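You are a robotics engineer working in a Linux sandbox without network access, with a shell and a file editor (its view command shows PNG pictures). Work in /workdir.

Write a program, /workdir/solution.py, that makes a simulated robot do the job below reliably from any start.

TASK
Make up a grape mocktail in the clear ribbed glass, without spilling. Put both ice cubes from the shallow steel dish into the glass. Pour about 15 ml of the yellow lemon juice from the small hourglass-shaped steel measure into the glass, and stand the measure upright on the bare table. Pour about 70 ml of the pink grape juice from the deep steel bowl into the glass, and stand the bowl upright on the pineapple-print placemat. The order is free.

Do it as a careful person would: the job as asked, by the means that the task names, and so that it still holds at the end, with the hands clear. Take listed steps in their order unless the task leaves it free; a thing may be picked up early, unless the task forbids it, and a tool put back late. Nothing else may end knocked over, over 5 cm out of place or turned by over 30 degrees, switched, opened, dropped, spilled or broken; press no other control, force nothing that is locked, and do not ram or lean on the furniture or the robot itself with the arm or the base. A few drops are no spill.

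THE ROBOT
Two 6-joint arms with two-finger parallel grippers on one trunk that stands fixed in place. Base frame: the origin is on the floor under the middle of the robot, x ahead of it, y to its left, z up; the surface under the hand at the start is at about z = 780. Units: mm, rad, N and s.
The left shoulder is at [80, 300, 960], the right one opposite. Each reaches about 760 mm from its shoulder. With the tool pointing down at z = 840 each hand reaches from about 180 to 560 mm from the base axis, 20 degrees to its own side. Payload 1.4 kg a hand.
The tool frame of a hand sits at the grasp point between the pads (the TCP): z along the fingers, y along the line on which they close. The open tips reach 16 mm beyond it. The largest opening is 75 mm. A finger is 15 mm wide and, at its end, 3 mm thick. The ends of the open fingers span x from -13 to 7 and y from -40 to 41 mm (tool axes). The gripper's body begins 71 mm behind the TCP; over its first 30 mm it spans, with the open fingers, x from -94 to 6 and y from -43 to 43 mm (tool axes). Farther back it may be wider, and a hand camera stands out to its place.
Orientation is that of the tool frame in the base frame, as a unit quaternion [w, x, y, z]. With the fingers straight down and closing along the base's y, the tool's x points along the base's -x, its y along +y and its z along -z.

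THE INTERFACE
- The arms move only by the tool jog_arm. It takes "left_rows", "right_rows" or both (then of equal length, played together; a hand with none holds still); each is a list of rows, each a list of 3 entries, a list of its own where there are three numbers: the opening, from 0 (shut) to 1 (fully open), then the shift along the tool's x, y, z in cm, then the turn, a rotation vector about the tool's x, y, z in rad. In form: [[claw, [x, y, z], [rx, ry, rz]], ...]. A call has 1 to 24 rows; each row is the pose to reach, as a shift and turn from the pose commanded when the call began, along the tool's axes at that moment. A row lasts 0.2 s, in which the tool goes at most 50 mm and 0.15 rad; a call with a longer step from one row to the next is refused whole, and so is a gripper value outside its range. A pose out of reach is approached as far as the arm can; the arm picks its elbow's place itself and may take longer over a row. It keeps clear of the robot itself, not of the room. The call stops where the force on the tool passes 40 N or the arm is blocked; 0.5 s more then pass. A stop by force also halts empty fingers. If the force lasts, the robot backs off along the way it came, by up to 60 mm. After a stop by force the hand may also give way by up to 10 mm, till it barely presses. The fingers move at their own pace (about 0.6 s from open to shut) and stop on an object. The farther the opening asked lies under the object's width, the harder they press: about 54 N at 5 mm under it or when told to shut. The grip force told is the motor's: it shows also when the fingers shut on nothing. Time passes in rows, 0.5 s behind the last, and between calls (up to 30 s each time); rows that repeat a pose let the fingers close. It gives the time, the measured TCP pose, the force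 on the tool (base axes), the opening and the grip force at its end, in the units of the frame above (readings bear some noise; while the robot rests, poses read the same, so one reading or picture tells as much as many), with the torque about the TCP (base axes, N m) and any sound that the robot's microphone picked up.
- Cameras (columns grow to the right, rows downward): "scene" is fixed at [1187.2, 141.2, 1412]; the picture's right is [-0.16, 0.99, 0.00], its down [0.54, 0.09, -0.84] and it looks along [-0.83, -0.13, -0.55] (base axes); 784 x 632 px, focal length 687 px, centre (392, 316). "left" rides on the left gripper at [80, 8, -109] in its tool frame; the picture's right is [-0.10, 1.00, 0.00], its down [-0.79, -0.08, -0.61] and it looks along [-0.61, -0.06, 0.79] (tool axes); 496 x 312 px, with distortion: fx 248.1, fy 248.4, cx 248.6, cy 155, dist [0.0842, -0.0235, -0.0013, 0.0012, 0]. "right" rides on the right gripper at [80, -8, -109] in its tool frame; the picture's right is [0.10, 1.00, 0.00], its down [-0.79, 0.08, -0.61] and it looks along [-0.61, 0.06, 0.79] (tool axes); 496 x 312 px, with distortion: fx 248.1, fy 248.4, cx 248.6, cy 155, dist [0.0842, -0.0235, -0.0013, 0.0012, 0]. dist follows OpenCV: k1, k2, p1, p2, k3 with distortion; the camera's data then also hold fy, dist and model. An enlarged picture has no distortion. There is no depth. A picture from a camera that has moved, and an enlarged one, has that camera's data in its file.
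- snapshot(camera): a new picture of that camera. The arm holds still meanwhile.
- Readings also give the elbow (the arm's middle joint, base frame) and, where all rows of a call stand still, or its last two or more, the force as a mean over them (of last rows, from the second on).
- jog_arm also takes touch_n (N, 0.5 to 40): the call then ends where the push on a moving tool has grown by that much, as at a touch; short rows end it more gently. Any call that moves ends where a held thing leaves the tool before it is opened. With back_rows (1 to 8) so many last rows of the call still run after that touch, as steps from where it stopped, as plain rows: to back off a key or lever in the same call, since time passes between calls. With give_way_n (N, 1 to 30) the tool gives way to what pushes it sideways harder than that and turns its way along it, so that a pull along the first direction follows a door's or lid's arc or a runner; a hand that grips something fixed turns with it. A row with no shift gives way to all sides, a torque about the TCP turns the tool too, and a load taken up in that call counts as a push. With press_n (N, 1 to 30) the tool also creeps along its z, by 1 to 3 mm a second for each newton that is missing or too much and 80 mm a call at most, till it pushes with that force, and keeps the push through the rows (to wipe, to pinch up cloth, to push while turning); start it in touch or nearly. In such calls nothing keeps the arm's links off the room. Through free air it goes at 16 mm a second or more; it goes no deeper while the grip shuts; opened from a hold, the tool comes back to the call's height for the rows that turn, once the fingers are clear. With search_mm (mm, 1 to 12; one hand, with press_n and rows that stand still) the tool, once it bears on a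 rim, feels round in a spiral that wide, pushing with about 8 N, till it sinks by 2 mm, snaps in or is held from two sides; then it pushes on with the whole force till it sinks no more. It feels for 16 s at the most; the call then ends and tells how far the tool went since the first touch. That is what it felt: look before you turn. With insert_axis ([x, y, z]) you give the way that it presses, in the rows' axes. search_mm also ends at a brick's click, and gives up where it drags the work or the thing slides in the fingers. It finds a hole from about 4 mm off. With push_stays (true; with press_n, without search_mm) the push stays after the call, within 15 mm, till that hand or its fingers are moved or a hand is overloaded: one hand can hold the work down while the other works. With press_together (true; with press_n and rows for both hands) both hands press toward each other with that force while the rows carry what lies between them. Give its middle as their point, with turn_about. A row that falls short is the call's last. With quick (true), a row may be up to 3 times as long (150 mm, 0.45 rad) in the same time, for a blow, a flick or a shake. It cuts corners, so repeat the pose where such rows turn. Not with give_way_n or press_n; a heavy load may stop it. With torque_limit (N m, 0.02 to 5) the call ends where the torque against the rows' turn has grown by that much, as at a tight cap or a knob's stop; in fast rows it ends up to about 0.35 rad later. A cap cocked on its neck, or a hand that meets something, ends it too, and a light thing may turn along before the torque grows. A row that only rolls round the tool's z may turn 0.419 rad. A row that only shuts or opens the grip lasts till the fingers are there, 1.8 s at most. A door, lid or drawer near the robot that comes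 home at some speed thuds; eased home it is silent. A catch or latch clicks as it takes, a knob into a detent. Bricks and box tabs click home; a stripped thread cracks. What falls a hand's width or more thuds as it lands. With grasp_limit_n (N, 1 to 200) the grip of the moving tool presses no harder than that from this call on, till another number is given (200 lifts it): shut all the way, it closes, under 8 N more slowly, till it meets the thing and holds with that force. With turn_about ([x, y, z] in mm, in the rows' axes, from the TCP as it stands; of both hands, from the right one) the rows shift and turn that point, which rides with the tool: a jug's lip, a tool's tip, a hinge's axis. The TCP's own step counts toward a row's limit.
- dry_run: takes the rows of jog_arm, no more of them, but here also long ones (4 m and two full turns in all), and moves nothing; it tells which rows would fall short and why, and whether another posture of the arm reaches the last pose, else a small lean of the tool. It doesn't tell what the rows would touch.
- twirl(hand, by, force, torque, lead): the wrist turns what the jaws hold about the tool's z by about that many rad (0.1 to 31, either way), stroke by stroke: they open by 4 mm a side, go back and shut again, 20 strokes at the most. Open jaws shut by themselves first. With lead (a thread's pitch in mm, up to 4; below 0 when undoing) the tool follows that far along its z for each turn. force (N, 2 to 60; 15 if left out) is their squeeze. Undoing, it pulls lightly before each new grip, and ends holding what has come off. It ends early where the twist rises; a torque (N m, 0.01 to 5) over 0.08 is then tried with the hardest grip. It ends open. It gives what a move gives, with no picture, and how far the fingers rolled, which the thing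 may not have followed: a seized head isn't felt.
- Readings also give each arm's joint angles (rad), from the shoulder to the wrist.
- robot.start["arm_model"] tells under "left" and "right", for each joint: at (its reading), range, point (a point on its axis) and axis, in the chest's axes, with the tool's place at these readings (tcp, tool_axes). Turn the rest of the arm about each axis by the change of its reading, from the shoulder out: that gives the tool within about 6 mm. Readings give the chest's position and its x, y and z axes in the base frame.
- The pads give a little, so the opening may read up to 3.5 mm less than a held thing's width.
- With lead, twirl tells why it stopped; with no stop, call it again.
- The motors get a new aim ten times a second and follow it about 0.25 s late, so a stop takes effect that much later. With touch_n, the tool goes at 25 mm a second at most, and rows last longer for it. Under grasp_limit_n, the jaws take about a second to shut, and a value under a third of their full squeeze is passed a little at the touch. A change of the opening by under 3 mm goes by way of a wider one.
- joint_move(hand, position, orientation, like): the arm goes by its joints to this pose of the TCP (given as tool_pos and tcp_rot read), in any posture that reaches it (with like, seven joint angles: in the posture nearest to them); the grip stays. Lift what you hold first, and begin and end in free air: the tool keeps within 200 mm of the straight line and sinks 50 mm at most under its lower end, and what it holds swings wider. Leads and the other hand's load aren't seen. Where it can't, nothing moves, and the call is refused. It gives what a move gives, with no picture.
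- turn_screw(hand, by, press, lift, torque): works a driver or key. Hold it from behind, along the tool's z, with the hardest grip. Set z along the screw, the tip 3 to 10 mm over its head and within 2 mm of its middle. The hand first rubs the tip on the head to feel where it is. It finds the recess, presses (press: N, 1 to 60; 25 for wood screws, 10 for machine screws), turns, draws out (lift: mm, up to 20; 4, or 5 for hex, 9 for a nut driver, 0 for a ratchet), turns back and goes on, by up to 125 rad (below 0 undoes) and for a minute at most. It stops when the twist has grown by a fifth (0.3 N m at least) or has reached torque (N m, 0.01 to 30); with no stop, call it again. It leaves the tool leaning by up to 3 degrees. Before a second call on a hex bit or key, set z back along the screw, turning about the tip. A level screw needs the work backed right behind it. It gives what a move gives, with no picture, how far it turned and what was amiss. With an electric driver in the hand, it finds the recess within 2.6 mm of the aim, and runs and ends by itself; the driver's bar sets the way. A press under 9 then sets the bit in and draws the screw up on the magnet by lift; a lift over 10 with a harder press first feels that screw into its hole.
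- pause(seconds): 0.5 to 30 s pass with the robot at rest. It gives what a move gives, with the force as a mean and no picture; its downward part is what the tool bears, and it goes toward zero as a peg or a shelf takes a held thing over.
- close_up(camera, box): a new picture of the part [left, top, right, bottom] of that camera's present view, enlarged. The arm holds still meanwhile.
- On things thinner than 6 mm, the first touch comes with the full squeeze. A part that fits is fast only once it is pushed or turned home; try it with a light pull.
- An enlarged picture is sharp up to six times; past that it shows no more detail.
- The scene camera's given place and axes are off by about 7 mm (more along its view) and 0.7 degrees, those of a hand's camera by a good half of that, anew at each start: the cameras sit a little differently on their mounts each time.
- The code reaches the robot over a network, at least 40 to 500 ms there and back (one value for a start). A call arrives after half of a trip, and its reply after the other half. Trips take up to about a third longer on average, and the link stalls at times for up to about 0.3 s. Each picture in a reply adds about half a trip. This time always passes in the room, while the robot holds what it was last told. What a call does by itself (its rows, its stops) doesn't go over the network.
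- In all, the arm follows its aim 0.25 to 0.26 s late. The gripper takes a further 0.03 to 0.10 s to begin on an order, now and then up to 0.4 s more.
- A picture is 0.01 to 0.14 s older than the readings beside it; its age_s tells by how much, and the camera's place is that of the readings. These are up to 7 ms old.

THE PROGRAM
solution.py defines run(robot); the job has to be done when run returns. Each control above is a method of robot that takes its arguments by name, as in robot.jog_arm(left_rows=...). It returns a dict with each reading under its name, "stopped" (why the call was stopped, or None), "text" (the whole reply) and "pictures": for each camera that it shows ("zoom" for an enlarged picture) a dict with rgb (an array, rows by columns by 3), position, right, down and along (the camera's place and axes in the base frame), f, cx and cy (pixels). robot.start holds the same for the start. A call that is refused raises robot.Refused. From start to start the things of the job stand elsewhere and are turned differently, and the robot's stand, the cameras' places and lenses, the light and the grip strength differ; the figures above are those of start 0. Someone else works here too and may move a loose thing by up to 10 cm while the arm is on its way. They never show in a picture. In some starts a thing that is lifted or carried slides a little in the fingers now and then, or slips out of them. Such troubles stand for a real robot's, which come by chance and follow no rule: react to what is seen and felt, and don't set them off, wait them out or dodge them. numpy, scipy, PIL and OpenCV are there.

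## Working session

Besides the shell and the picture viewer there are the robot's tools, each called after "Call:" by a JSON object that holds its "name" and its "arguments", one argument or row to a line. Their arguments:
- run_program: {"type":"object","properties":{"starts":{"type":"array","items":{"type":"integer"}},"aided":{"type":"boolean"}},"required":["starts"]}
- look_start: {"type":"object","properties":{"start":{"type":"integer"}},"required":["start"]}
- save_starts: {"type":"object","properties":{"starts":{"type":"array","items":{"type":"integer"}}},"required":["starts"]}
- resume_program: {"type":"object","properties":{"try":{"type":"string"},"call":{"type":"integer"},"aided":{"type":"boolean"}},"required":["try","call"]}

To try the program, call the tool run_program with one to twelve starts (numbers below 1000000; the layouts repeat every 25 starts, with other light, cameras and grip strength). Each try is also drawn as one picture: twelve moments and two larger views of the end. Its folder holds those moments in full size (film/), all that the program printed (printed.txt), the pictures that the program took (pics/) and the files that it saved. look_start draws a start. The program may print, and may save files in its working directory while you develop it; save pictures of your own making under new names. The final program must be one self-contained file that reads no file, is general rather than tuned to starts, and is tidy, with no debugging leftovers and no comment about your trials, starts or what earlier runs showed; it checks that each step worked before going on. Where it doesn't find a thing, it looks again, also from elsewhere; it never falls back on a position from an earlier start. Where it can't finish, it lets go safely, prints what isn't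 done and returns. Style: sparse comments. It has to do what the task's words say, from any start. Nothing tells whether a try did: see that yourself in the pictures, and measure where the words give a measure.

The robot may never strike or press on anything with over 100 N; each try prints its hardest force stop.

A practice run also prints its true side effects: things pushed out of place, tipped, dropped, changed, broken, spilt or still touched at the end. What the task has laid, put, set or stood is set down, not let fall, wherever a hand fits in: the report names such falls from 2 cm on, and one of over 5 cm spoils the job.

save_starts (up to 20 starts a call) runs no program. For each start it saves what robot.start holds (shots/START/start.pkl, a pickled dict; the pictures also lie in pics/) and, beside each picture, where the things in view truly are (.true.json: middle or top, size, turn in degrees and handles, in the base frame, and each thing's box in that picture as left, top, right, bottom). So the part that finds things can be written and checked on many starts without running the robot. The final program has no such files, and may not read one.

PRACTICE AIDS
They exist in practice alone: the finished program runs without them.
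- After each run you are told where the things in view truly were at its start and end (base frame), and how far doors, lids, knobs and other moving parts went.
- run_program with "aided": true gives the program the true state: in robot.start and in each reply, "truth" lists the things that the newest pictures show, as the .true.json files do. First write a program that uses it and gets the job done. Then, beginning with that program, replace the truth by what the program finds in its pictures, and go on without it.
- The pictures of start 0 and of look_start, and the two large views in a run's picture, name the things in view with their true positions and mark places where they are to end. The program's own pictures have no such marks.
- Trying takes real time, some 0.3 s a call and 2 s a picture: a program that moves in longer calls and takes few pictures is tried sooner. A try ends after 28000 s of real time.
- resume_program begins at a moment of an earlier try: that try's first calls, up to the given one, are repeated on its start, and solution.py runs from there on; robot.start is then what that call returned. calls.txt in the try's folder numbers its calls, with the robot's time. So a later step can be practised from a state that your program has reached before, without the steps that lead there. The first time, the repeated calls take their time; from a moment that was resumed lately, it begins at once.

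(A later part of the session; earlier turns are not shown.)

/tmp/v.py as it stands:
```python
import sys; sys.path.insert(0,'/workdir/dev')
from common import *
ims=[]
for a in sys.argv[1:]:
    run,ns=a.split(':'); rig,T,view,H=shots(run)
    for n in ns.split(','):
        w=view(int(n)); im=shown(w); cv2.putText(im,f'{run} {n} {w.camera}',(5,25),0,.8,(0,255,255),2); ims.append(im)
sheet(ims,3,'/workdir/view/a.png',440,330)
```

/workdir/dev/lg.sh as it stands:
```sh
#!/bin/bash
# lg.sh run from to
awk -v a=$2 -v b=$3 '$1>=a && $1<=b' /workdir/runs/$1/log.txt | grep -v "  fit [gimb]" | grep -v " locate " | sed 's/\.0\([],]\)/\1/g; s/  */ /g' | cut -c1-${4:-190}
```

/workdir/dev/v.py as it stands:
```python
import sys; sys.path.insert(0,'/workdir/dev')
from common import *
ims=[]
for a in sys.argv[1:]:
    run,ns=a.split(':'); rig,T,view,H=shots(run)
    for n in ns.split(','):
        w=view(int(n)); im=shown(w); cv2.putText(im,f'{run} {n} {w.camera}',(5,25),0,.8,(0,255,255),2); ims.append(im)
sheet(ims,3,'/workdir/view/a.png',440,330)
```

```bash
cd /workdir && cat src/80_job.py
```

```text
# The job

class Job:
    """Each step can be taken up again from wherever a trouble left it."""

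    def __init__(self, robot):
        self.vessels = self.glass, self.dish, self.measure, self.bowl = Glass(), Dish(), Measure(), Bowl()
        self.body = Body(robot, self.vessels)
        self.rig, self.scout = self.body.rig, Scout(self.body)
        self.arm = self.body.arms['left']
        self.held = self.grip = self.first_grip = self.width = self.home = self.way_out = None
        self.cubes_in, self.lost_at, self.served = 0, [], set()

    def joints(self, T):
        return self.rig.joints(self.arm.side, T)

    def employ(self, arm):
        self.arm = self.body.at_work = arm
        self.make_way()

    def make_way(self):
        self.body.park(self.body.other(self.arm))

    def check(self, *vessels):
        for vessel in vessels:
            self.scout.check(vessel)
        self.make_way()

    def locate(self, *vessels):
        self.body.at_work = None
        for vessel in vessels:
            self.scout.locate(vessel)

    def come_above(self, poses):
        """Travels to above the first pose that it finds a way to, and looks whether the way down is still clear."""
        arm, body = self.arm, self.body
        body.rise(arm)
        self.check_hold()
        for choice, pose in enumerate(poses):
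            down = way_up(body.room(arm), self.joints(pose))[::-1]
            path = body.way(arm, down[0], self.grip)
            if path is not None:
                arm.follow(path, CARRY if len(arm.cargo) else FREE)
                self.check_hold()
                self.check(*(v for v in self.vessels if v in self.scout.in_sight and v.distance(origin(pose)) < 260))
                return choice, down
        raise Trouble(f'the {arm.side} arm finds no clear way')

    def hold(self, vessel, grip):
        self.held, self.grip, self.width, vessel.at = vessel, grip, self.arm.opening, None
        self.scout.in_sight.discard(vessel)
        self.arm.carry(place(inverse(grip), vessel.skin()), vessel.mass + vessel.juice / 1000)

    def regard(self, to_pour=False):
        """Looks how the vessel sits in the fingers, and gives its pose."""
        self.width = self.arm.opening
        pose = self.scout.in_hand(self.held, self.arm, self.grip)
        self.hold(self.held, inverse(pose) @ self.arm.tool())
        if to_pour and self.hangs_badly():
            raise Moved(f'the {self.held.name} hangs from the fingertips')
        return pose

    def hangs_badly(self):
        return origin(self.grip - self.first_grip)[2] > 9

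    def check_hold(self):
        if self.held and self.arm.opening < self.width - .9:
            self.regard()
            raise Moved(f'the {self.held.name} has slid in the fingers')

    def release(self, opening):
        self.held = self.grip = None
        self.arm.carry()
        self.arm.grip(opening)

    # Ice

    def add_ice(self):
        while self.dish not in self.served:
            if len(self.arm.cargo) and not self.held and len(self.drop_poses(self.arm)):
                self.drop_cube()
            self.let_go()
            self.locate(self.glass, self.dish)
            cubes = self.scout.cubes_in_dish(self.dish, 1 if self.cubes_in + len(self.lost_at) >= 2 else 3)
            if cubes or self.cubes_in < 2:
                self.take_cube(cubes or self.scout.stray_cubes(self.lost_at[::-1] + [self.dish.at, self.glass.at]))
            else:
                self.served.add(self.dish)

    def take_cube(self, cubes, opening=38):
        grips, awkward = cube_grips()
        lifts, plans = shift(np.outer([0, 20, 60], UP)), []
        for arm in self.body.arms.values():
            room = self.body.room(arm, opening=opening, floor=TABLE - 10)
            room.other = np.zeros((1, 3)), np.zeros(1)
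            for cube in cubes if len(self.drop_poses(arm)) else ():
                worth = merit(room, self.rig.joints(arm.side, lifts @ (cube @ grips)[:, None]), 6, 0) - awkward
                plans.append((worth.max(), arm, cube, grips[worth.argmax()]))
        worth, arm, cube, grip = max(plans, key=lambda plan: plan[0], default=[-1] * 4)
        if worth < -.9:
            raise Trouble('an ice cube is out of reach')
        self.employ(arm)
        arm.claw = opening
        arm.follow(self.come_above([lifts[2] @ cube @ grip])[1], CARRY)
        arm.line(shift(34 * UP) @ cube @ grip)
        arm.settle(2.5)
        seen = self.scout.cube_at(origin(cube))
        if seen is None:
            raise Moved('an ice cube has been moved')
        self.make_way()
        pose = seen @ turn(UP, np.pi / 2 * np.round((level_turn(cube) - level_turn(seen)) / (np.pi / 2))) @ grip
        try:
            arm.line(shift(30 * UP) @ pose)
            arm.line(pose)
            arm.settle()
            arm.grip(0, grasp_limit_n=20)
            if not 16 < arm.opening < 31:
                self.release(opening)
                raise Trouble('the fingers did not get hold of the ice cube')
            arm.carry(place(inverse(grip), CUBE * .7 * BALL - CUBE_HEIGHT / 2 * UP))
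            self.home = pose
        finally:
            arm.line(lifts[2] @ pose)

    def drop_poses(self, arm):
        poses = shift(self.glass.at - 4 * UP) @ turn(UP, around(36)) @ slanted(20 * DEG) @ shift(2 * X)
        q = self.rig.joints(arm.side, shift(np.outer([0, 55], UP)) @ poses[:, None])
        room = self.body.room(arm, opening=32, load=())
        room.other = np.zeros((1, 3)), np.zeros(1)
        return poses[ranking(merit(room, q, 6, 2), .1 * travel(q[:, 1], arm.goal))]

    def drop_cube(self):
        arm, glass = self.arm, self.glass
        self.employ(arm)
        poses, planned_at = self.drop_poses(arm)[:4], glass.at
        choice, _ = self.come_above(shift(55 * UP) @ poses)
        pose = shift(glass.at - planned_at) @ poses[choice]
        try:
            arm.line(shift(36 * UP) @ pose)
            arm.settle(2.5)
            arm.line(pose)
            arm.settle(2)
            self.check(glass)
            arm.grip(0)
            if arm.opening < 14:
                raise Trouble('the ice cube has slipped out')
            self.release(arm.opening + 9)
            self.cubes_in += 1
        finally:
            arm.line(shift(55 * UP) @ pose)

    # Juices

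    def add_juice(self, vessel):
        if self.held is not vessel or self.hangs_badly():
            self.let_go()
            if vessel in self.served and self.stands_right(vessel):
                return
            self.locate(self.glass, vessel)
            self.take(vessel)
        if vessel not in self.served:
            self.pour(vessel)
        self.stand(vessel)
        if not self.stands_right(vessel):
            raise Trouble(f'the {vessel.name} does not stand where it should')

    def stands_right(self, vessel):
        self.locate(vessel)
        return vessel.room_to_spare(place(inverse(self.rig.mat()), vessel.at)) > 0

    def pour_plans(self, arm, vessel, grip, room, start):
        """Directions and spins to pour with, the best first, and the merit of that one."""
        direction, spin = combinations(around(24), vessel.spins)
        tilts = np.array([0, .25, .6, 1, 1.06]) * vessel.last
        poses = pour_poses(vessel, self.glass, direction[:, None], spin[:, None], tilts[None])
        q = self.rig.joints(arm.side, poses @ grip)
        worth = merit(room, q, 7)
        if worth.max() > 0:
            gaps = self.body.sight_gaps(arm, q[worth > 0, 2], self.glass.at + self.glass.ring(6), room.load)
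            worth[worth > 0] *= np.interp((gaps > 0).mean(0), [0, .6], [.6, 1])
        order = ranking(worth, .15 * travel(q[:, 0], start))
        return direction[order], spin[order], worth.max()

    def plan_take(self, vessel):
        plans, facings = [], turn(UP, around(72))
        for arm in self.body.arms.values():
            for grip, way, awkward in vessel.grips():
                lifts = shift(np.outer([0, .5, 1], vessel.hover * way))
                q = self.rig.joints(arm.side, shift(vessel.at) @ facings[:, None] @ lifts @ grip)
                worth = merit(self.body.room(arm, vessel, opening=vessel.opening), q)
                if worth.max() < 0:
                    continue
                load = place(inverse(grip), vessel.skin())
                room = self.body.room(arm, vessel, opening=np.mean(vessel.widths), load=load)
                pouring = self.pour_plans(arm, vessel, grip, room, q[worth.argmax(), 0])[2]
                if pouring > 0:
                    plans.append((worth.max() + pouring - awkward, arm, grip, way, facings[worth.argmax()]))
        if not plans:
            raise Trouble(f'neither arm can take the {vessel.name} and pour it')
        return max(plans, key=lambda plan: plan[0])[1:]

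    def take(self, vessel):
        self.clear_hands()
        arm, grip, way, facing = self.plan_take(vessel)
        self.employ(arm)
        arm.claw = vessel.opening
        arm.follow(self.come_above([shift(vessel.at) @ facing @ shift(vessel.hover * way) @ grip])[1], CARRY)
        self.check(vessel)
        pose = shift(vessel.at) @ facing
        try:
            arm.line(pose @ shift(.8 * vessel.hover * way) @ grip)
            arm.settle(3)
            arm.line(pose @ grip)
            arm.settle()
            self.check(vessel)
            arm.grip(0, grasp_limit_n=200)
            if not vessel.widths[0] < arm.opening < vessel.widths[1]:
                raise Trouble(f'the fingers did not get hold of the {vessel.name}')
        except Trouble:
            self.release(vessel.opening)
            arm.line(pose @ shift(vessel.hover * way) @ grip)
            raise
        self.home, self.first_grip, self.way_out = pose, grip, inverse(grip) @ shift(vessel.hover * way) @ grip
        self.hold(vessel, grip)
        arm.line(shift(25 * UP) @ pose @ grip)
        try:
            self.check_hold()
        except Moved:
            if self.hangs_badly():
                self.set_down(vessel, pose)
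            raise

    def pour(self, vessel):
        arm, glass = self.arm, self.glass
        self.employ(arm)
        directions, spins, _ = self.pour_plans(arm, vessel, self.grip, self.body.room(arm), arm.goal)
        choice, _ = self.come_above(pour_poses(vessel, glass, directions[:12], spins[:12], np.zeros(1)) @ self.grip)

        def poses(*tilts):
            return pour_poses(vessel, glass, directions[choice], spins[choice], np.linspace(*tilts, 30)) @ self.grip

        def tip(first, last, pace):
            arm.follow(self.joints(poses(first, last)), pace)

        self.regard(to_pour=True)
        self.make_way()
        arm.follow(way_up(self.body.room(arm), self.joints(poses(0, 0)[0]))[::-1], CARRY)
        try:
            tip(0, vessel.ready, (80, .25, 2))
            tilt = lean(self.regard(to_pour=True))
            for _ in range(3):
                self.check(glass)
                first = min(tilt, vessel.last - vessel.pace[1] / 4)
                tip(tilt, first, CREEP)
                arm.settle()
                tip(first, vessel.last, vessel.pace)
                arm.send([arm.aim] * 10)
                vessel.juice = vessel.keeps
                tilt = lean(self.regard())
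                if tilt > vessel.last - vessel.slack:
                    break
        finally:
            self.make_way()
            tilt = lean(arm.tool() @ inverse(self.grip))
            tip(tilt, min(tilt, vessel.ready), (150, .5, 1))
            tip(min(tilt, vessel.ready), 0, CARRY)
        if not self.scout.level_has_sunk(vessel, self.regard()):
            raise Trouble(f'the juice in the {vessel.name} is not seen at the level that should remain')
        self.served.add(vessel)

    def stand(self, vessel, even_unseen=False):
        arm = self.arm
        self.employ(arm)
        spots = level_grid(origin(self.home), 180, 15).reshape(-1, 3)
        spots = spots[vessel.room_to_spare(place(inverse(self.rig.mat()), spots)) > 30]
        poses = (shift(spots)[:, None] @ turn(UP, around(36))).reshape(-1, 4, 4)
        tools = poses @ self.grip
        q = self.joints(np.stack([tools, shift(25 * UP) @ tools, tools @ self.way_out], 1))
        worth = merit(self.body.room(arm, opening=vessel.opening, floor=TABLE - 40), q, 30)
        poses = poses[ranking(worth, norm(origin(poses - self.home)) / 500 + .1 * travel(q[:, 0], arm.goal))[:12]]
        choice, down = self.come_above(shift(25 * UP) @ poses @ self.grip)
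        arm.follow(down, CARRY)
        with suppress(*[Trouble] * even_unseen):
            self.regard()
        self.set_down(vessel, poses[choice])

    def set_down(self, vessel, pose):
        arm = self.arm
        self.make_way()
        arm.line(shift(7 * UP) @ pose @ self.grip)
        arm.settle(2)
        arm.line(shift(-UP) @ pose @ self.grip, (20, .1, 1))
        arm.carry(arm.cargo)
        arm.follow([arm.goal])
        out = pose @ self.grip @ self.way_out
        vessel.at = origin(pose)
        self.release(vessel.opening)
        arm.line(out)
        self.body.rise(arm)

    # All together

    def recover(self):
        arm = self.arm
        if len(arm.cargo):
            arm.grip(0)
            if arm.opening < (self.held.widths[0] if self.held else 14):
                if self.held:
                    print(f'The {self.held.name} has slipped out of the fingers; juice may have been spilt.')
                    self.held.at = np.r_[origin(arm.tool() @ inverse(self.grip))[:2], self.held.top]
                else:
                    self.lost_at.append(origin(arm.tool()))
                self.release(10)
        self.body.rise(arm)

    def attempt(self, step, *arguments):
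        """Takes a step until it works, and gives what stood in its way otherwise."""
        patience = 4
        while True:
            try:
                self.recover()
                return step(*arguments)
            except (Trouble, self.body.robot.Refused) as trouble:
                patience -= .4 if isinstance(trouble, Moved) else 1
                if patience <= 0:
                    return trouble

    def let_go(self):
        if self.held:
            self.stand(self.held, even_unseen=True)
        elif len(self.arm.cargo):
            self.arm.follow(self.come_above([shift(60 * UP) @ self.home])[1], CARRY)
            self.arm.line(shift(5 * UP) @ self.home)
            self.release(self.arm.opening + 9)

    def clear_hands(self):
        self.let_go()
        for arm in self.body.arms.values():
            self.body.park(arm)


def run(robot):
    job = Job(robot)
    trouble = job.attempt(job.body.calibrate)
    if trouble:
        print(f'Nothing is done: {trouble}.')
        return
    for vessel in job.vessels:
        job.attempt(job.locate, vessel)
    steps = {'putting both ice cubes into the glass': [job.add_ice],
             'pouring the lemon juice and standing the measure on the table': [job.add_juice, job.measure],
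             'pouring the grape juice and standing the bowl on the placemat': [job.add_juice, job.bowl],
             'getting the hands clear': [job.clear_hands]}
    # The second round sees to it that each step still holds.
    troubles = {task: job.attempt(*steps[task]) for task in [*steps, *steps]}
    for task, trouble in troubles.items():
        if trouble:
            print(f'Not done: {task} ({trouble}).')
```

```bash
cd /workdir && cat src/70_scout.py src/05_things.py
```

```text
# Keeping track of things

class Scout:
    """Finds the vessels and the ice, and notices when they have been moved."""

    def __init__(self, body):
        self.body, self.rig, self.in_sight = body, body.rig, set()

    def on_worktop(self, points):
        on_mat = place(inverse(self.rig.mat()), points)
        return (abs(on_mat[..., 0] + 110) < 350) & (abs(on_mat[..., 1]) < 480)

    def sightings(self, vessel, spot, wanted, moves=2):
        """Views that show the vessel standing at a spot, each with the place it gives; none if too few do."""
        found, denied = [], 0
        for views in self.body.looks(spot + vessel.ring(), 16, moves):
            for view in views:
                at, certainty = fit_standing(view, vessel, spot)
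                if certainty > .47 and norm(at - spot) < 7:
                    found.append((view, at))
                else:
                    denied += 1
            if len(found) >= wanted:
                return found
            if denied > 1 + len(found):
                break
        return []

    def search(self, vessel):
        """Sightings of a vessel from two sides, near its last place if it had one."""
        everywhere = place(self.rig.mat(), [-110, 0, 0]), 560
        for middle, half in [everywhere] if vessel.at is None else [(vessel.at, 180), everywhere]:
            area = level_grid(np.r_[middle[:2], vessel.top], half - 60, half / 8).reshape(-1, 3)
            views, tried = list(self.body.overview) if vessel.at is None else [], []
            for more in filter(None, self.body.looks(area[self.on_worktop(area)], vessel.radius + 10, 3)):
                views += more
                for spot in rim_spots(views, vessel, middle, half + 20, self.on_worktop, len(tried) + 2):
                    if all(norm(spot - earlier) > 5 for earlier in tried):
                        tried.append(spot)
                        found = self.sightings(vessel, spot, 2)
                        if found and not (isinstance(vessel, Dish) and holds_grapes(found)):
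                            return found
        raise Trouble(f'the {vessel.name} is not to be seen standing anywhere')

    def locate(self, vessel):
        self.in_sight.discard(vessel)
        found = vessel.at is not None and self.sightings(vessel, vessel.at, 1) or self.search(vessel)
        # The working hand's own camera shares its errors, and a steep view doesn't depend on heights.
        own = self.body.at_work and self.body.at_work.side
        weights = [unit(origin(view.pose()) - at)[2] ** 4 * (4 if view.camera == own else 1) for view, at in found]
        vessel.at = np.average([at for _, at in found], 0, weights)
        self.in_sight.add(vessel)

    def check(self, vessel):
        before = vessel.at
        self.locate(vessel)
        if norm(vessel.at - before) >= 7:
            raise Moved(f'the {vessel.name} has been moved')

    def in_hand(self, vessel, arm, grip):
        """The pose of a held vessel as seen."""
        pose = self.in_grip(vessel, arm, grip)
        if pose is None:
            points = place(shift(-25 * UP) @ arm.tool() @ inverse(grip), vessel.ring())
            views = sum(self.body.looks(points, 50, 1, held=True), [])
            pose = self.in_grip(vessel, arm, inverse(fit_slide(views, vessel, arm.tool(), grip)) @ arm.tool())
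        if pose is None:
            raise Trouble(f'the {vessel.name} is not to be seen in the hand')
        return pose

    def in_grip(self, vessel, arm, grip):
        points, views, rough = vessel.skin() if vessel.flanks else vessel.ring(), [], arm.tool() @ inverse(grip)
        for more in filter(None, self.body.looks(place(rough, points), 20, 2, -1.0, held=True)):
            views += more
            rough = fit_slip(views, vessel, arm.tool(), grip)
            fine = fit_finely(views, vessel, rough, arm.side)
            if fine is not None:
                return fine
        return rough if any(Trace(view, vessel.rim, rough).support(.5) > .55 for view in views) else None

    def level_has_sunk(self, vessel, pose):
        for views in self.body.looks(place(pose, vessel.ring()), 12, 2, 25 * DEG, held=True):
            for view in views:
                higher, right = (shore_support(view, vessel, pose, depths) for depths in vessel.levels)
                if right > max(higher + .1, .33):
                    return True
        return False

    def cube_at(self, spot, doubted=False):
        for views in self.body.looks(spot + 15 * BALL, 22, 1, (62 if doubted else 25) * DEG):
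            cubes = [(certainty, pose) for view in views
                     for certainty, pose in find_cubes(view, spot, 30, lambda grid: norm(grid - spot) < 9, 2)
                     if not doubted or certainty > .66 and looks_like_ice(view, pose)]
            certainty, pose = max(cubes, key=lambda cube: cube[0], default=(0, None))
            if certainty > .45:
                return pose
        return None

    def cubes_in_dish(self, dish, moves):
        middle = np.r_[dish.at[:2], DISH_FLOOR + CUBE_HEIGHT]
        for views in self.body.looks(dish.at + dish.ring(), 5, moves, 65 * DEG):
            cubes = [pose for view in views if view.sees(dish.at + dish.ring()).mean() > .8
                     for certainty, pose in find_cubes(view, middle, 85, lambda grid: norm(grid - middle) < 64)
                     if certainty > .52]
            if cubes:
                return cubes
        return []

    def stray_cubes(self, places):
        """Cubes that lie on the table around any of the places."""
        def open_ground(grid):
            return self.on_worktop(grid) & np.all([norm((grid - v.at)[..., :2]) > v.radii[-1] + 8
                                                   for v in self.body.vessels if v.at is not None], 0)

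        tried = []
        for middle in (np.r_[p[:2], TABLE + CUBE_HEIGHT + 1] for p in places):
            for views in self.body.looks(level_grid(middle, 130, 26).reshape(-1, 3), 30, 2):
                cubes = [cube for view in views for cube in find_cubes(view, middle, 200, open_ground, 10)[:2]]
                for certainty, pose in sorted(cubes, key=lambda cube: -cube[0]):
                    if certainty > .45 and all(norm(origin(pose) - earlier) > 8 for earlier in tried):
                        tried.append(origin(pose))
                        cube = self.cube_at(origin(pose), doubted=True)
                        if cube is not None:
                            return [cube]
        raise Trouble('an ice cube is not to be seen')


# The vessels

class Vessel:
    """A round vessel. Its frame sits in the middle of its rim; outline lists (depth under the rim, radius)."""

    wall, stands_on, flanks = np.inf, TABLE, 0.0

    def __init__(self):
        self.depths, self.radii = np.array(self.outline, float).T
        self.radius, self.height = self.radii[0], self.depths[-1]
        self.top = self.stands_on + self.height
        self.at = None

    def girth(self, depth):
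        return np.interp(depth, self.depths, self.radii)

    def ring(self, n=72):
        return heading(around(n)) * (self.radius - self.bead) - self.bead * UP

    def rim(self, eye):
        """The rim's edges as seen by an eye in the vessel's frame: points, their directions and their weights."""
        ring = self.ring()
        along = np.cross(UP, unit(ring))
        bead = self.bead * unit(np.cross(along, eye - ring)) * np.sign(eye[2])
        shown = (((eye - ring) * ring).sum(1) > 0) | (unit(eye)[2] > .1)
        return joined((ring + bead, along, .7 * shown), (ring - bead, along, .3 * shown))

    def contour(self, eye):
        """Like rim, with the flanks and the foot as well."""
        depth, side = combinations(np.linspace(.12, .96, 30) * self.height, [-1, 1])
        girth, slope = self.girth(depth), self.girth(depth + .5) - self.girth(depth - .5)
        cosine = (girth - slope * (eye[2] + depth)) / norm(eye[:2])
        out, foot = heading(bearing(eye) + side * np.arccos(cosine.clip(-1, 1))), heading(around(40))
        points, ways, shown = joined(
            (out * girth[:, None] - np.outer(depth, UP), out * slope[:, None] - UP, abs(cosine) < .8),
            (foot * self.radii[-1] - self.height * UP, np.cross(UP, foot), foot @ eye > 0))
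        for gone in np.arange(3, 120, 3):
            p = points + gone * unit(eye - points)
            shown &= norm(p[:, :2]) >= np.interp(-p[:, 2], self.depths, self.radii + gone / 16 - 1, 0, 0)
        return joined(self.rim(eye), (points, ways, self.flanks * shown))

    def shore(self, depth, eye):
        """Like rim, for the edge of a juice that stands at a depth under the rim."""
        out = heading(around(90))
        points = out * (self.girth(depth) - .8) - depth * UP
        in_mouth = points + (eye - points) * depth / (eye[2] + depth)
        return points, np.cross(UP, out), norm(in_mouth) < .9 * self.radius

    def skin(self):
        depth, angle = combinations(np.linspace(0, self.height, 6), around(20))
        return heading(angle) * self.girth(depth)[:, None] - depth[:, None] * UP

    def distance(self, points):
        d = points - self.at
        aside = norm(d[..., :2]) - self.girth(-d[..., 2])
        aside = np.maximum(aside, -aside - self.wall)
        return np.where((aside > 0) & (d[..., 2] > 0), np.hypot(aside, d[..., 2]), np.maximum(aside, d[..., 2]))


def slanted(slant):
    """Fingers down; a positive slant lowers the camera's side."""
    return turn(Y, np.pi - np.asarray(slant))


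class Glass(Vessel):
    name, outline, bead, wall = 'glass', [(0, 34), (115, 29)], .9, 2.5


class Dish(Vessel):
    name, outline, bead, wall = 'ice dish', [(0, 78), (36, 71)], 1.3, 5.5


class Measure(Vessel):
    """Keeps 10 of its 25 ml at its last tilt. It has to be tipped briskly, or the juice creeps down its side."""

    name, outline, bead, flanks = 'measure', [(0, 21.5), (53, 8.6), (88, 19)], .4, 1.0
    opening, widths, hover = 64, (13, 31), 85
    mass, juice, keeps, levels = .045, 25, 10, [(6, 19), (22, 33)]
    ready, last, slack, pace = 18 * DEG, 56.5 * DEG, 4.5 * DEG, (300, 1.3, 0)
    spins, insets = around(24), (np.array([0, 18, 40]) * DEG, [-8, 19, 32])

    def grips(self):
        """At the waist: the tool in the vessel's frame, the way out of that grip, and how awkward it is."""
        for slant in (-40, -33, -46):
            grip = shift(-(self.depths[1] - 1) * UP) @ slanted(slant * DEG) @ shift([1, 0, -3])
            yield grip, UP, abs(slant + 40) / 40

    def room_to_spare(self, on_mat):
        """How far a place lies inside the bare strip of table between the robot and the placemat."""
        return ([95, 400] - abs(on_mat[..., :2] + [MAT_HALF[0] + 115, 0])).min(-1)


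class Bowl(Vessel):
    """Keeps 20 of its 90 ml at its last tilt."""

    name, outline, bead = 'bowl', [(0, 70), (3, 70), (10, 60.5), (20, 55.3), (35, 50.4), (62, 44.5)], 1.3
    stands_on = MAT_TOP
    opening, widths, hover = 30, (1.5, 13), 60
    mass, juice, keeps, levels = .16, 90, 20, [(46.5, 52), (55, 61)]
    ready, last, slack, pace = 30 * DEG, 56 * DEG, 2 * DEG, (100, .21, 1)
    spins, insets = np.arange(75, 286, 15) * DEG, (np.array([0, 30]) * DEG, [8, 25])

    def grips(self):
        """On the wall, where the outer finger bridges from the rim's bead to the side."""
        for slant, depth in ((25, 22), (35, 22), (45, 22), (50, 19), (57, 17), (63, 15), (68, 14)):
            bridge = depth + min(7 / np.sin(slant * DEG), 13 / np.cos(slant * DEG))
            wall = shift([self.radius - 3, 0, -self.bead]) @ turn(Y, 19 * DEG + np.arctan(7.4 / bridge))
            for quarter in (-np.pi / 2, np.pi / 2):
                grip = wall @ shift(-depth * UP) @ turn(UP, quarter) @ slanted(slant * DEG)
                yield grip, wall[:3, 2], slant / 400 + (22 - depth) / 30

    def room_to_spare(self, on_mat):
        return (MAT_HALF - 50 - abs(on_mat[..., :2])).min(-1)
```

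```bash
cd /workdir && dev/lg.sh 028_start55 250 350 170
```

```text
 253 478 fit_held [('scene', 252), ('right', 253)] 4.7 True
 253 478 HELD [289.2 245.7 935.5] tilt 4.5 true [([293, 247, 934], 5)] change [ -7.6 -4.5 -15.6] [-2.3 -3.9 4.1] opening 4.4 dz 11
 253 478 !! come_above Moved the bowl has slid in the fingers ['come_above', 'check_hold']
 254 482 grip 0 -> 4.4 miss [-0.8 2.2 -0.1]
 255 483 == add_juice bowl
 255 483 == stand bowl
 257 492 above 0 16 right [ 0.5 0.8 0.9 0.4 -0.2 -1.1]
 260 494 fit_held [('scene', 259), ('right', 260)] 3.2 True
 260 494 HELD [732.2 14.7 843.8] tilt 3.2 true [([739, 18, 845], 3)] change [-0.7 -1.9 -1.8] [-2.7 -1. 2.5] opening 4.1 dz 12
 267 506 grip 30 -> 30.1 miss [ 0.2 0.7 -0.6]
 271 510 == take bowl
 272 516 plan right grip [ 55.3 0. -19.9] axis [-3.8 -7.1 -6. ]
 274 523 above 0 16 right [ 0.5 1. 0.8 0.4 -0.3 -1.1]
 281 533 grip 0 -> 5.8 miss [-0.4 -0.1 0.1]
 282 535 == pour bowl
 287 545 above 0 16 right [ 1.4 0.4 1.6 0.1 0.3 -0.6]
 289 545 fit_held [('scene', 288), ('right', 289)] 0.7 True
 289 545 HELD [269.6 220.8 949. ] tilt 0.8 true [([275, 221, 948], 1)] change [ 0.7 -0.9 -0.5] [-0.2 0.8 0.7] opening 5.8 dz 1
 293 554 fit_held [('scene', 292), ('right', 293)] 30.7 True
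 293 554 HELD [278.3 215.2 923.6] tilt 30.8 true [([283, 216, 923], 31)] change [-0.8 -0.3 -3.6] [ 0.6 -1.2 1.1] opening 5.5 dz 4
 303 568 fit_held [('scene', 302), ('right', 303)] 56.1 True
 303 568 HELD [289.5 211.2 953.5] tilt 56.0 true [([294, 211, 954], 56)] change [-1.1 -0.9 -0.3] [-0.4 -0.3 0.1] opening 5.3 dz 4
 307 576 fit_held [('scene', 306), ('right', 307)] 1.1 True
 307 576 HELD [272.6 215.7 891.7] tilt 1.1 true [([275, 217, 891], 1)] change [-2.3 1. 0.3] [ 0.9 0.9 -2.5] opening 5.3 dz 4
 308 576 shore scene 308 (46.5, 52) 0.47
 308 576 shore scene 308 (55, 61) 0.43
 309 583 elsewhere left True
 310 583 shore left 310 (46.5, 52) 0.56
 310 583 shore left 310 (55, 61) 0.48
 312 592 elsewhere left True
 313 592 shore left 313 (46.5, 52) 0.28
 313 592 shore left 313 (55, 61) 0.31
 313 592 !! pour Trouble the juice in the bowl is not seen at the level that should remain ['pour']
 314 594 grip 0 -> 5.3 miss [1. 1.6 3.7]
 315 596 == add_juice bowl
 315 596 == pour bowl
 319 603 above 0 16 right [ 1.5 0.5 1.5 0.3 0.5 -0.4]
 321 603 fit_held [('scene', 320), ('right', 321)] 1.3 True
 321 603 HELD [258. 195.2 954.5] tilt 1.5 true [([263, 197, 952], 2)] change [1.1 0.9 2.4] [-1.1 -0.8 -1.4] opening 5.3 dz 1
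 325 612 fit_held [('scene', 324), ('right', 325)] 33.2 True
 325 612 HELD [268.2 196.2 922.1] tilt 32.5 true [([272, 197, 921], 32)] change [-2.6 -1.9 -6.5] [ 0.6 -2.3 -0.9] opening 4.8 dz 5
 332 623 fit_held [('scene', 331), ('right', 332)] 55.9 True
 332 623 HELD [279.6 191.8 949.1] tilt 55.8 true [([284, 193, 948], 56)] change [ 1.6 -0.1 0.1] [ 0. -0.1 -0.1] opening 4.8 dz 5
 336 630 fit_held [('scene', 335), ('right', 336)] 0.7 True
 336 630 HELD [262.5 194.1 891.6] tilt 0.8 true [([267, 196, 889], 1)] change [-1.2 0.8 -0.6] [-0.3 0.7 -2.8] opening 4.8 dz 6
 337 630 shore scene 337 (46.5, 52) 0.23
 337 630 shore scene 337 (55, 61) 0.67
 337 630 == stand bowl
 340 643 above 0 16 right [ 0.5 0.9 0.9 0.3 -0.3 -1. ]
 343 646 fit_held [('scene', 342), ('right', 343)] 2.9 True
 343 646 HELD [732.3 14.8 839.8] tilt 2.8 true [([739, 18, 841], 3)] change [-1. -2.6 -4.7] [-1.8 -2.1 1.7] opening 4.6 dz 9
```

View /workdir/view/a.png

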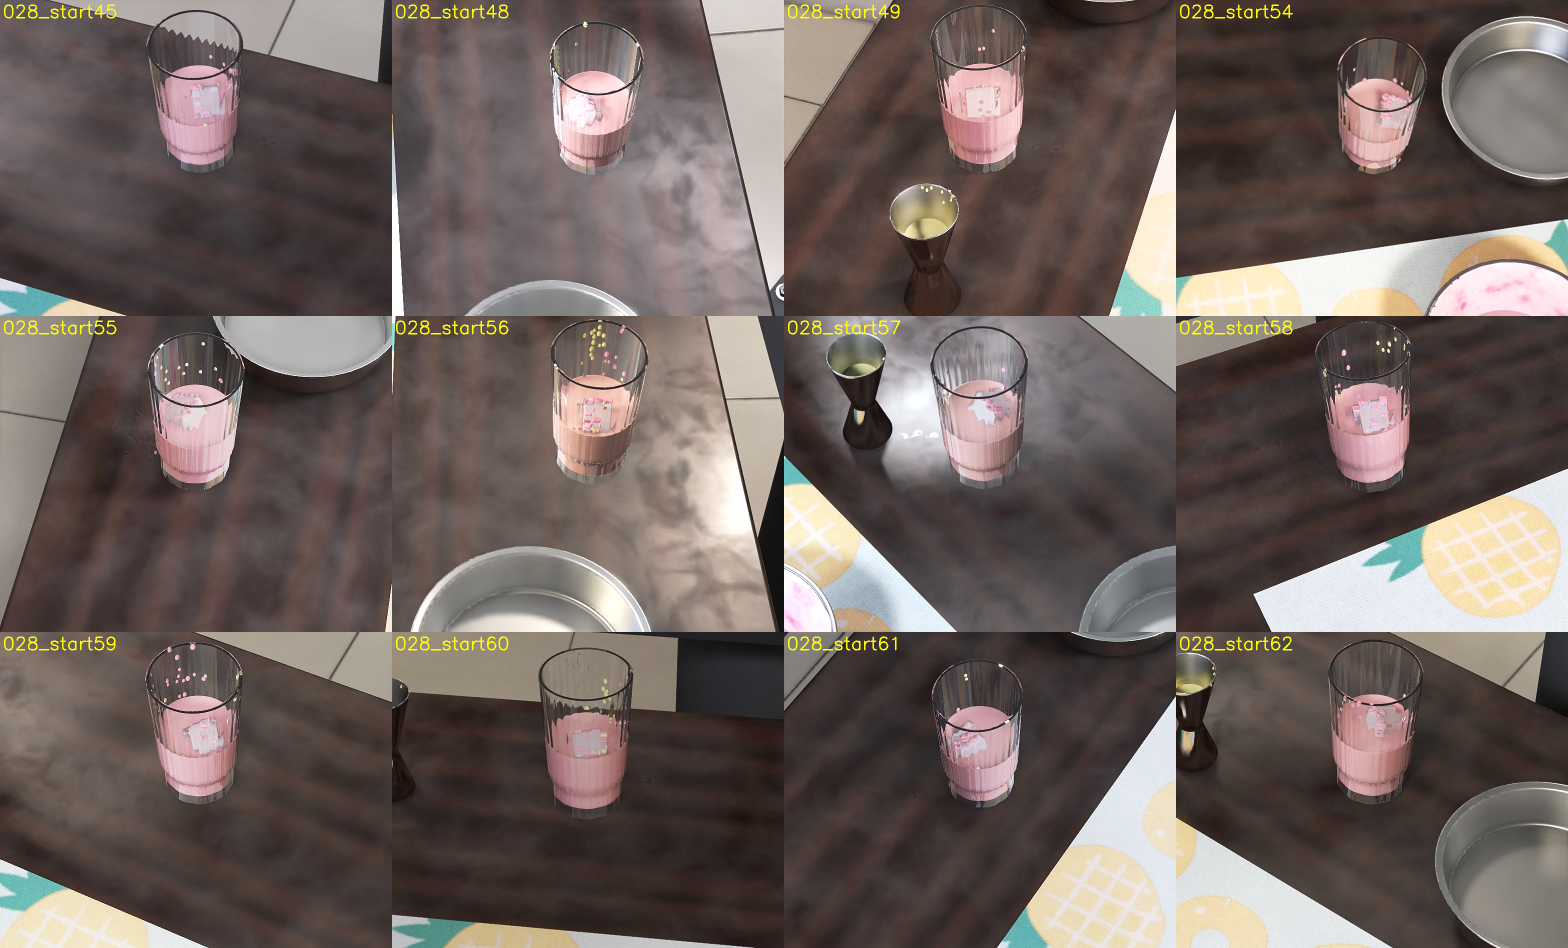

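```bash
cd /workdir && python dev/v.py 028_start55:308,310,313,337; grep -n "def shore_support" -A14 src/30_find.py
```

```text
131:def shore_support(view, vessel, pose, depths):
132-    """How well the view shows the juice's edge somewhere between two depths under a vessel's rim."""
133-    return max(Trace(view, partial(vessel.shore, depth), pose).support(.4) for depth in np.arange(*depths, .5))
134-
135-
136-def rim_spots(views, vessel, middle, half, allowed, count=6):
137-    ring = vessel.ring(240)
138-    spots = outline_spots(views, [(ring, heading(bearing(ring)))], np.r_[middle[:2], vessel.top], half, 1.5, count,
139-                          allowed)
140-    return [spot for spot, _ in spots]
141-
142-
143-def holds_grapes(sightings):
144-    """Whether the inside of a dish is speckled and purple rather than smooth and grey."""
145-    speckle, green = [], []
```

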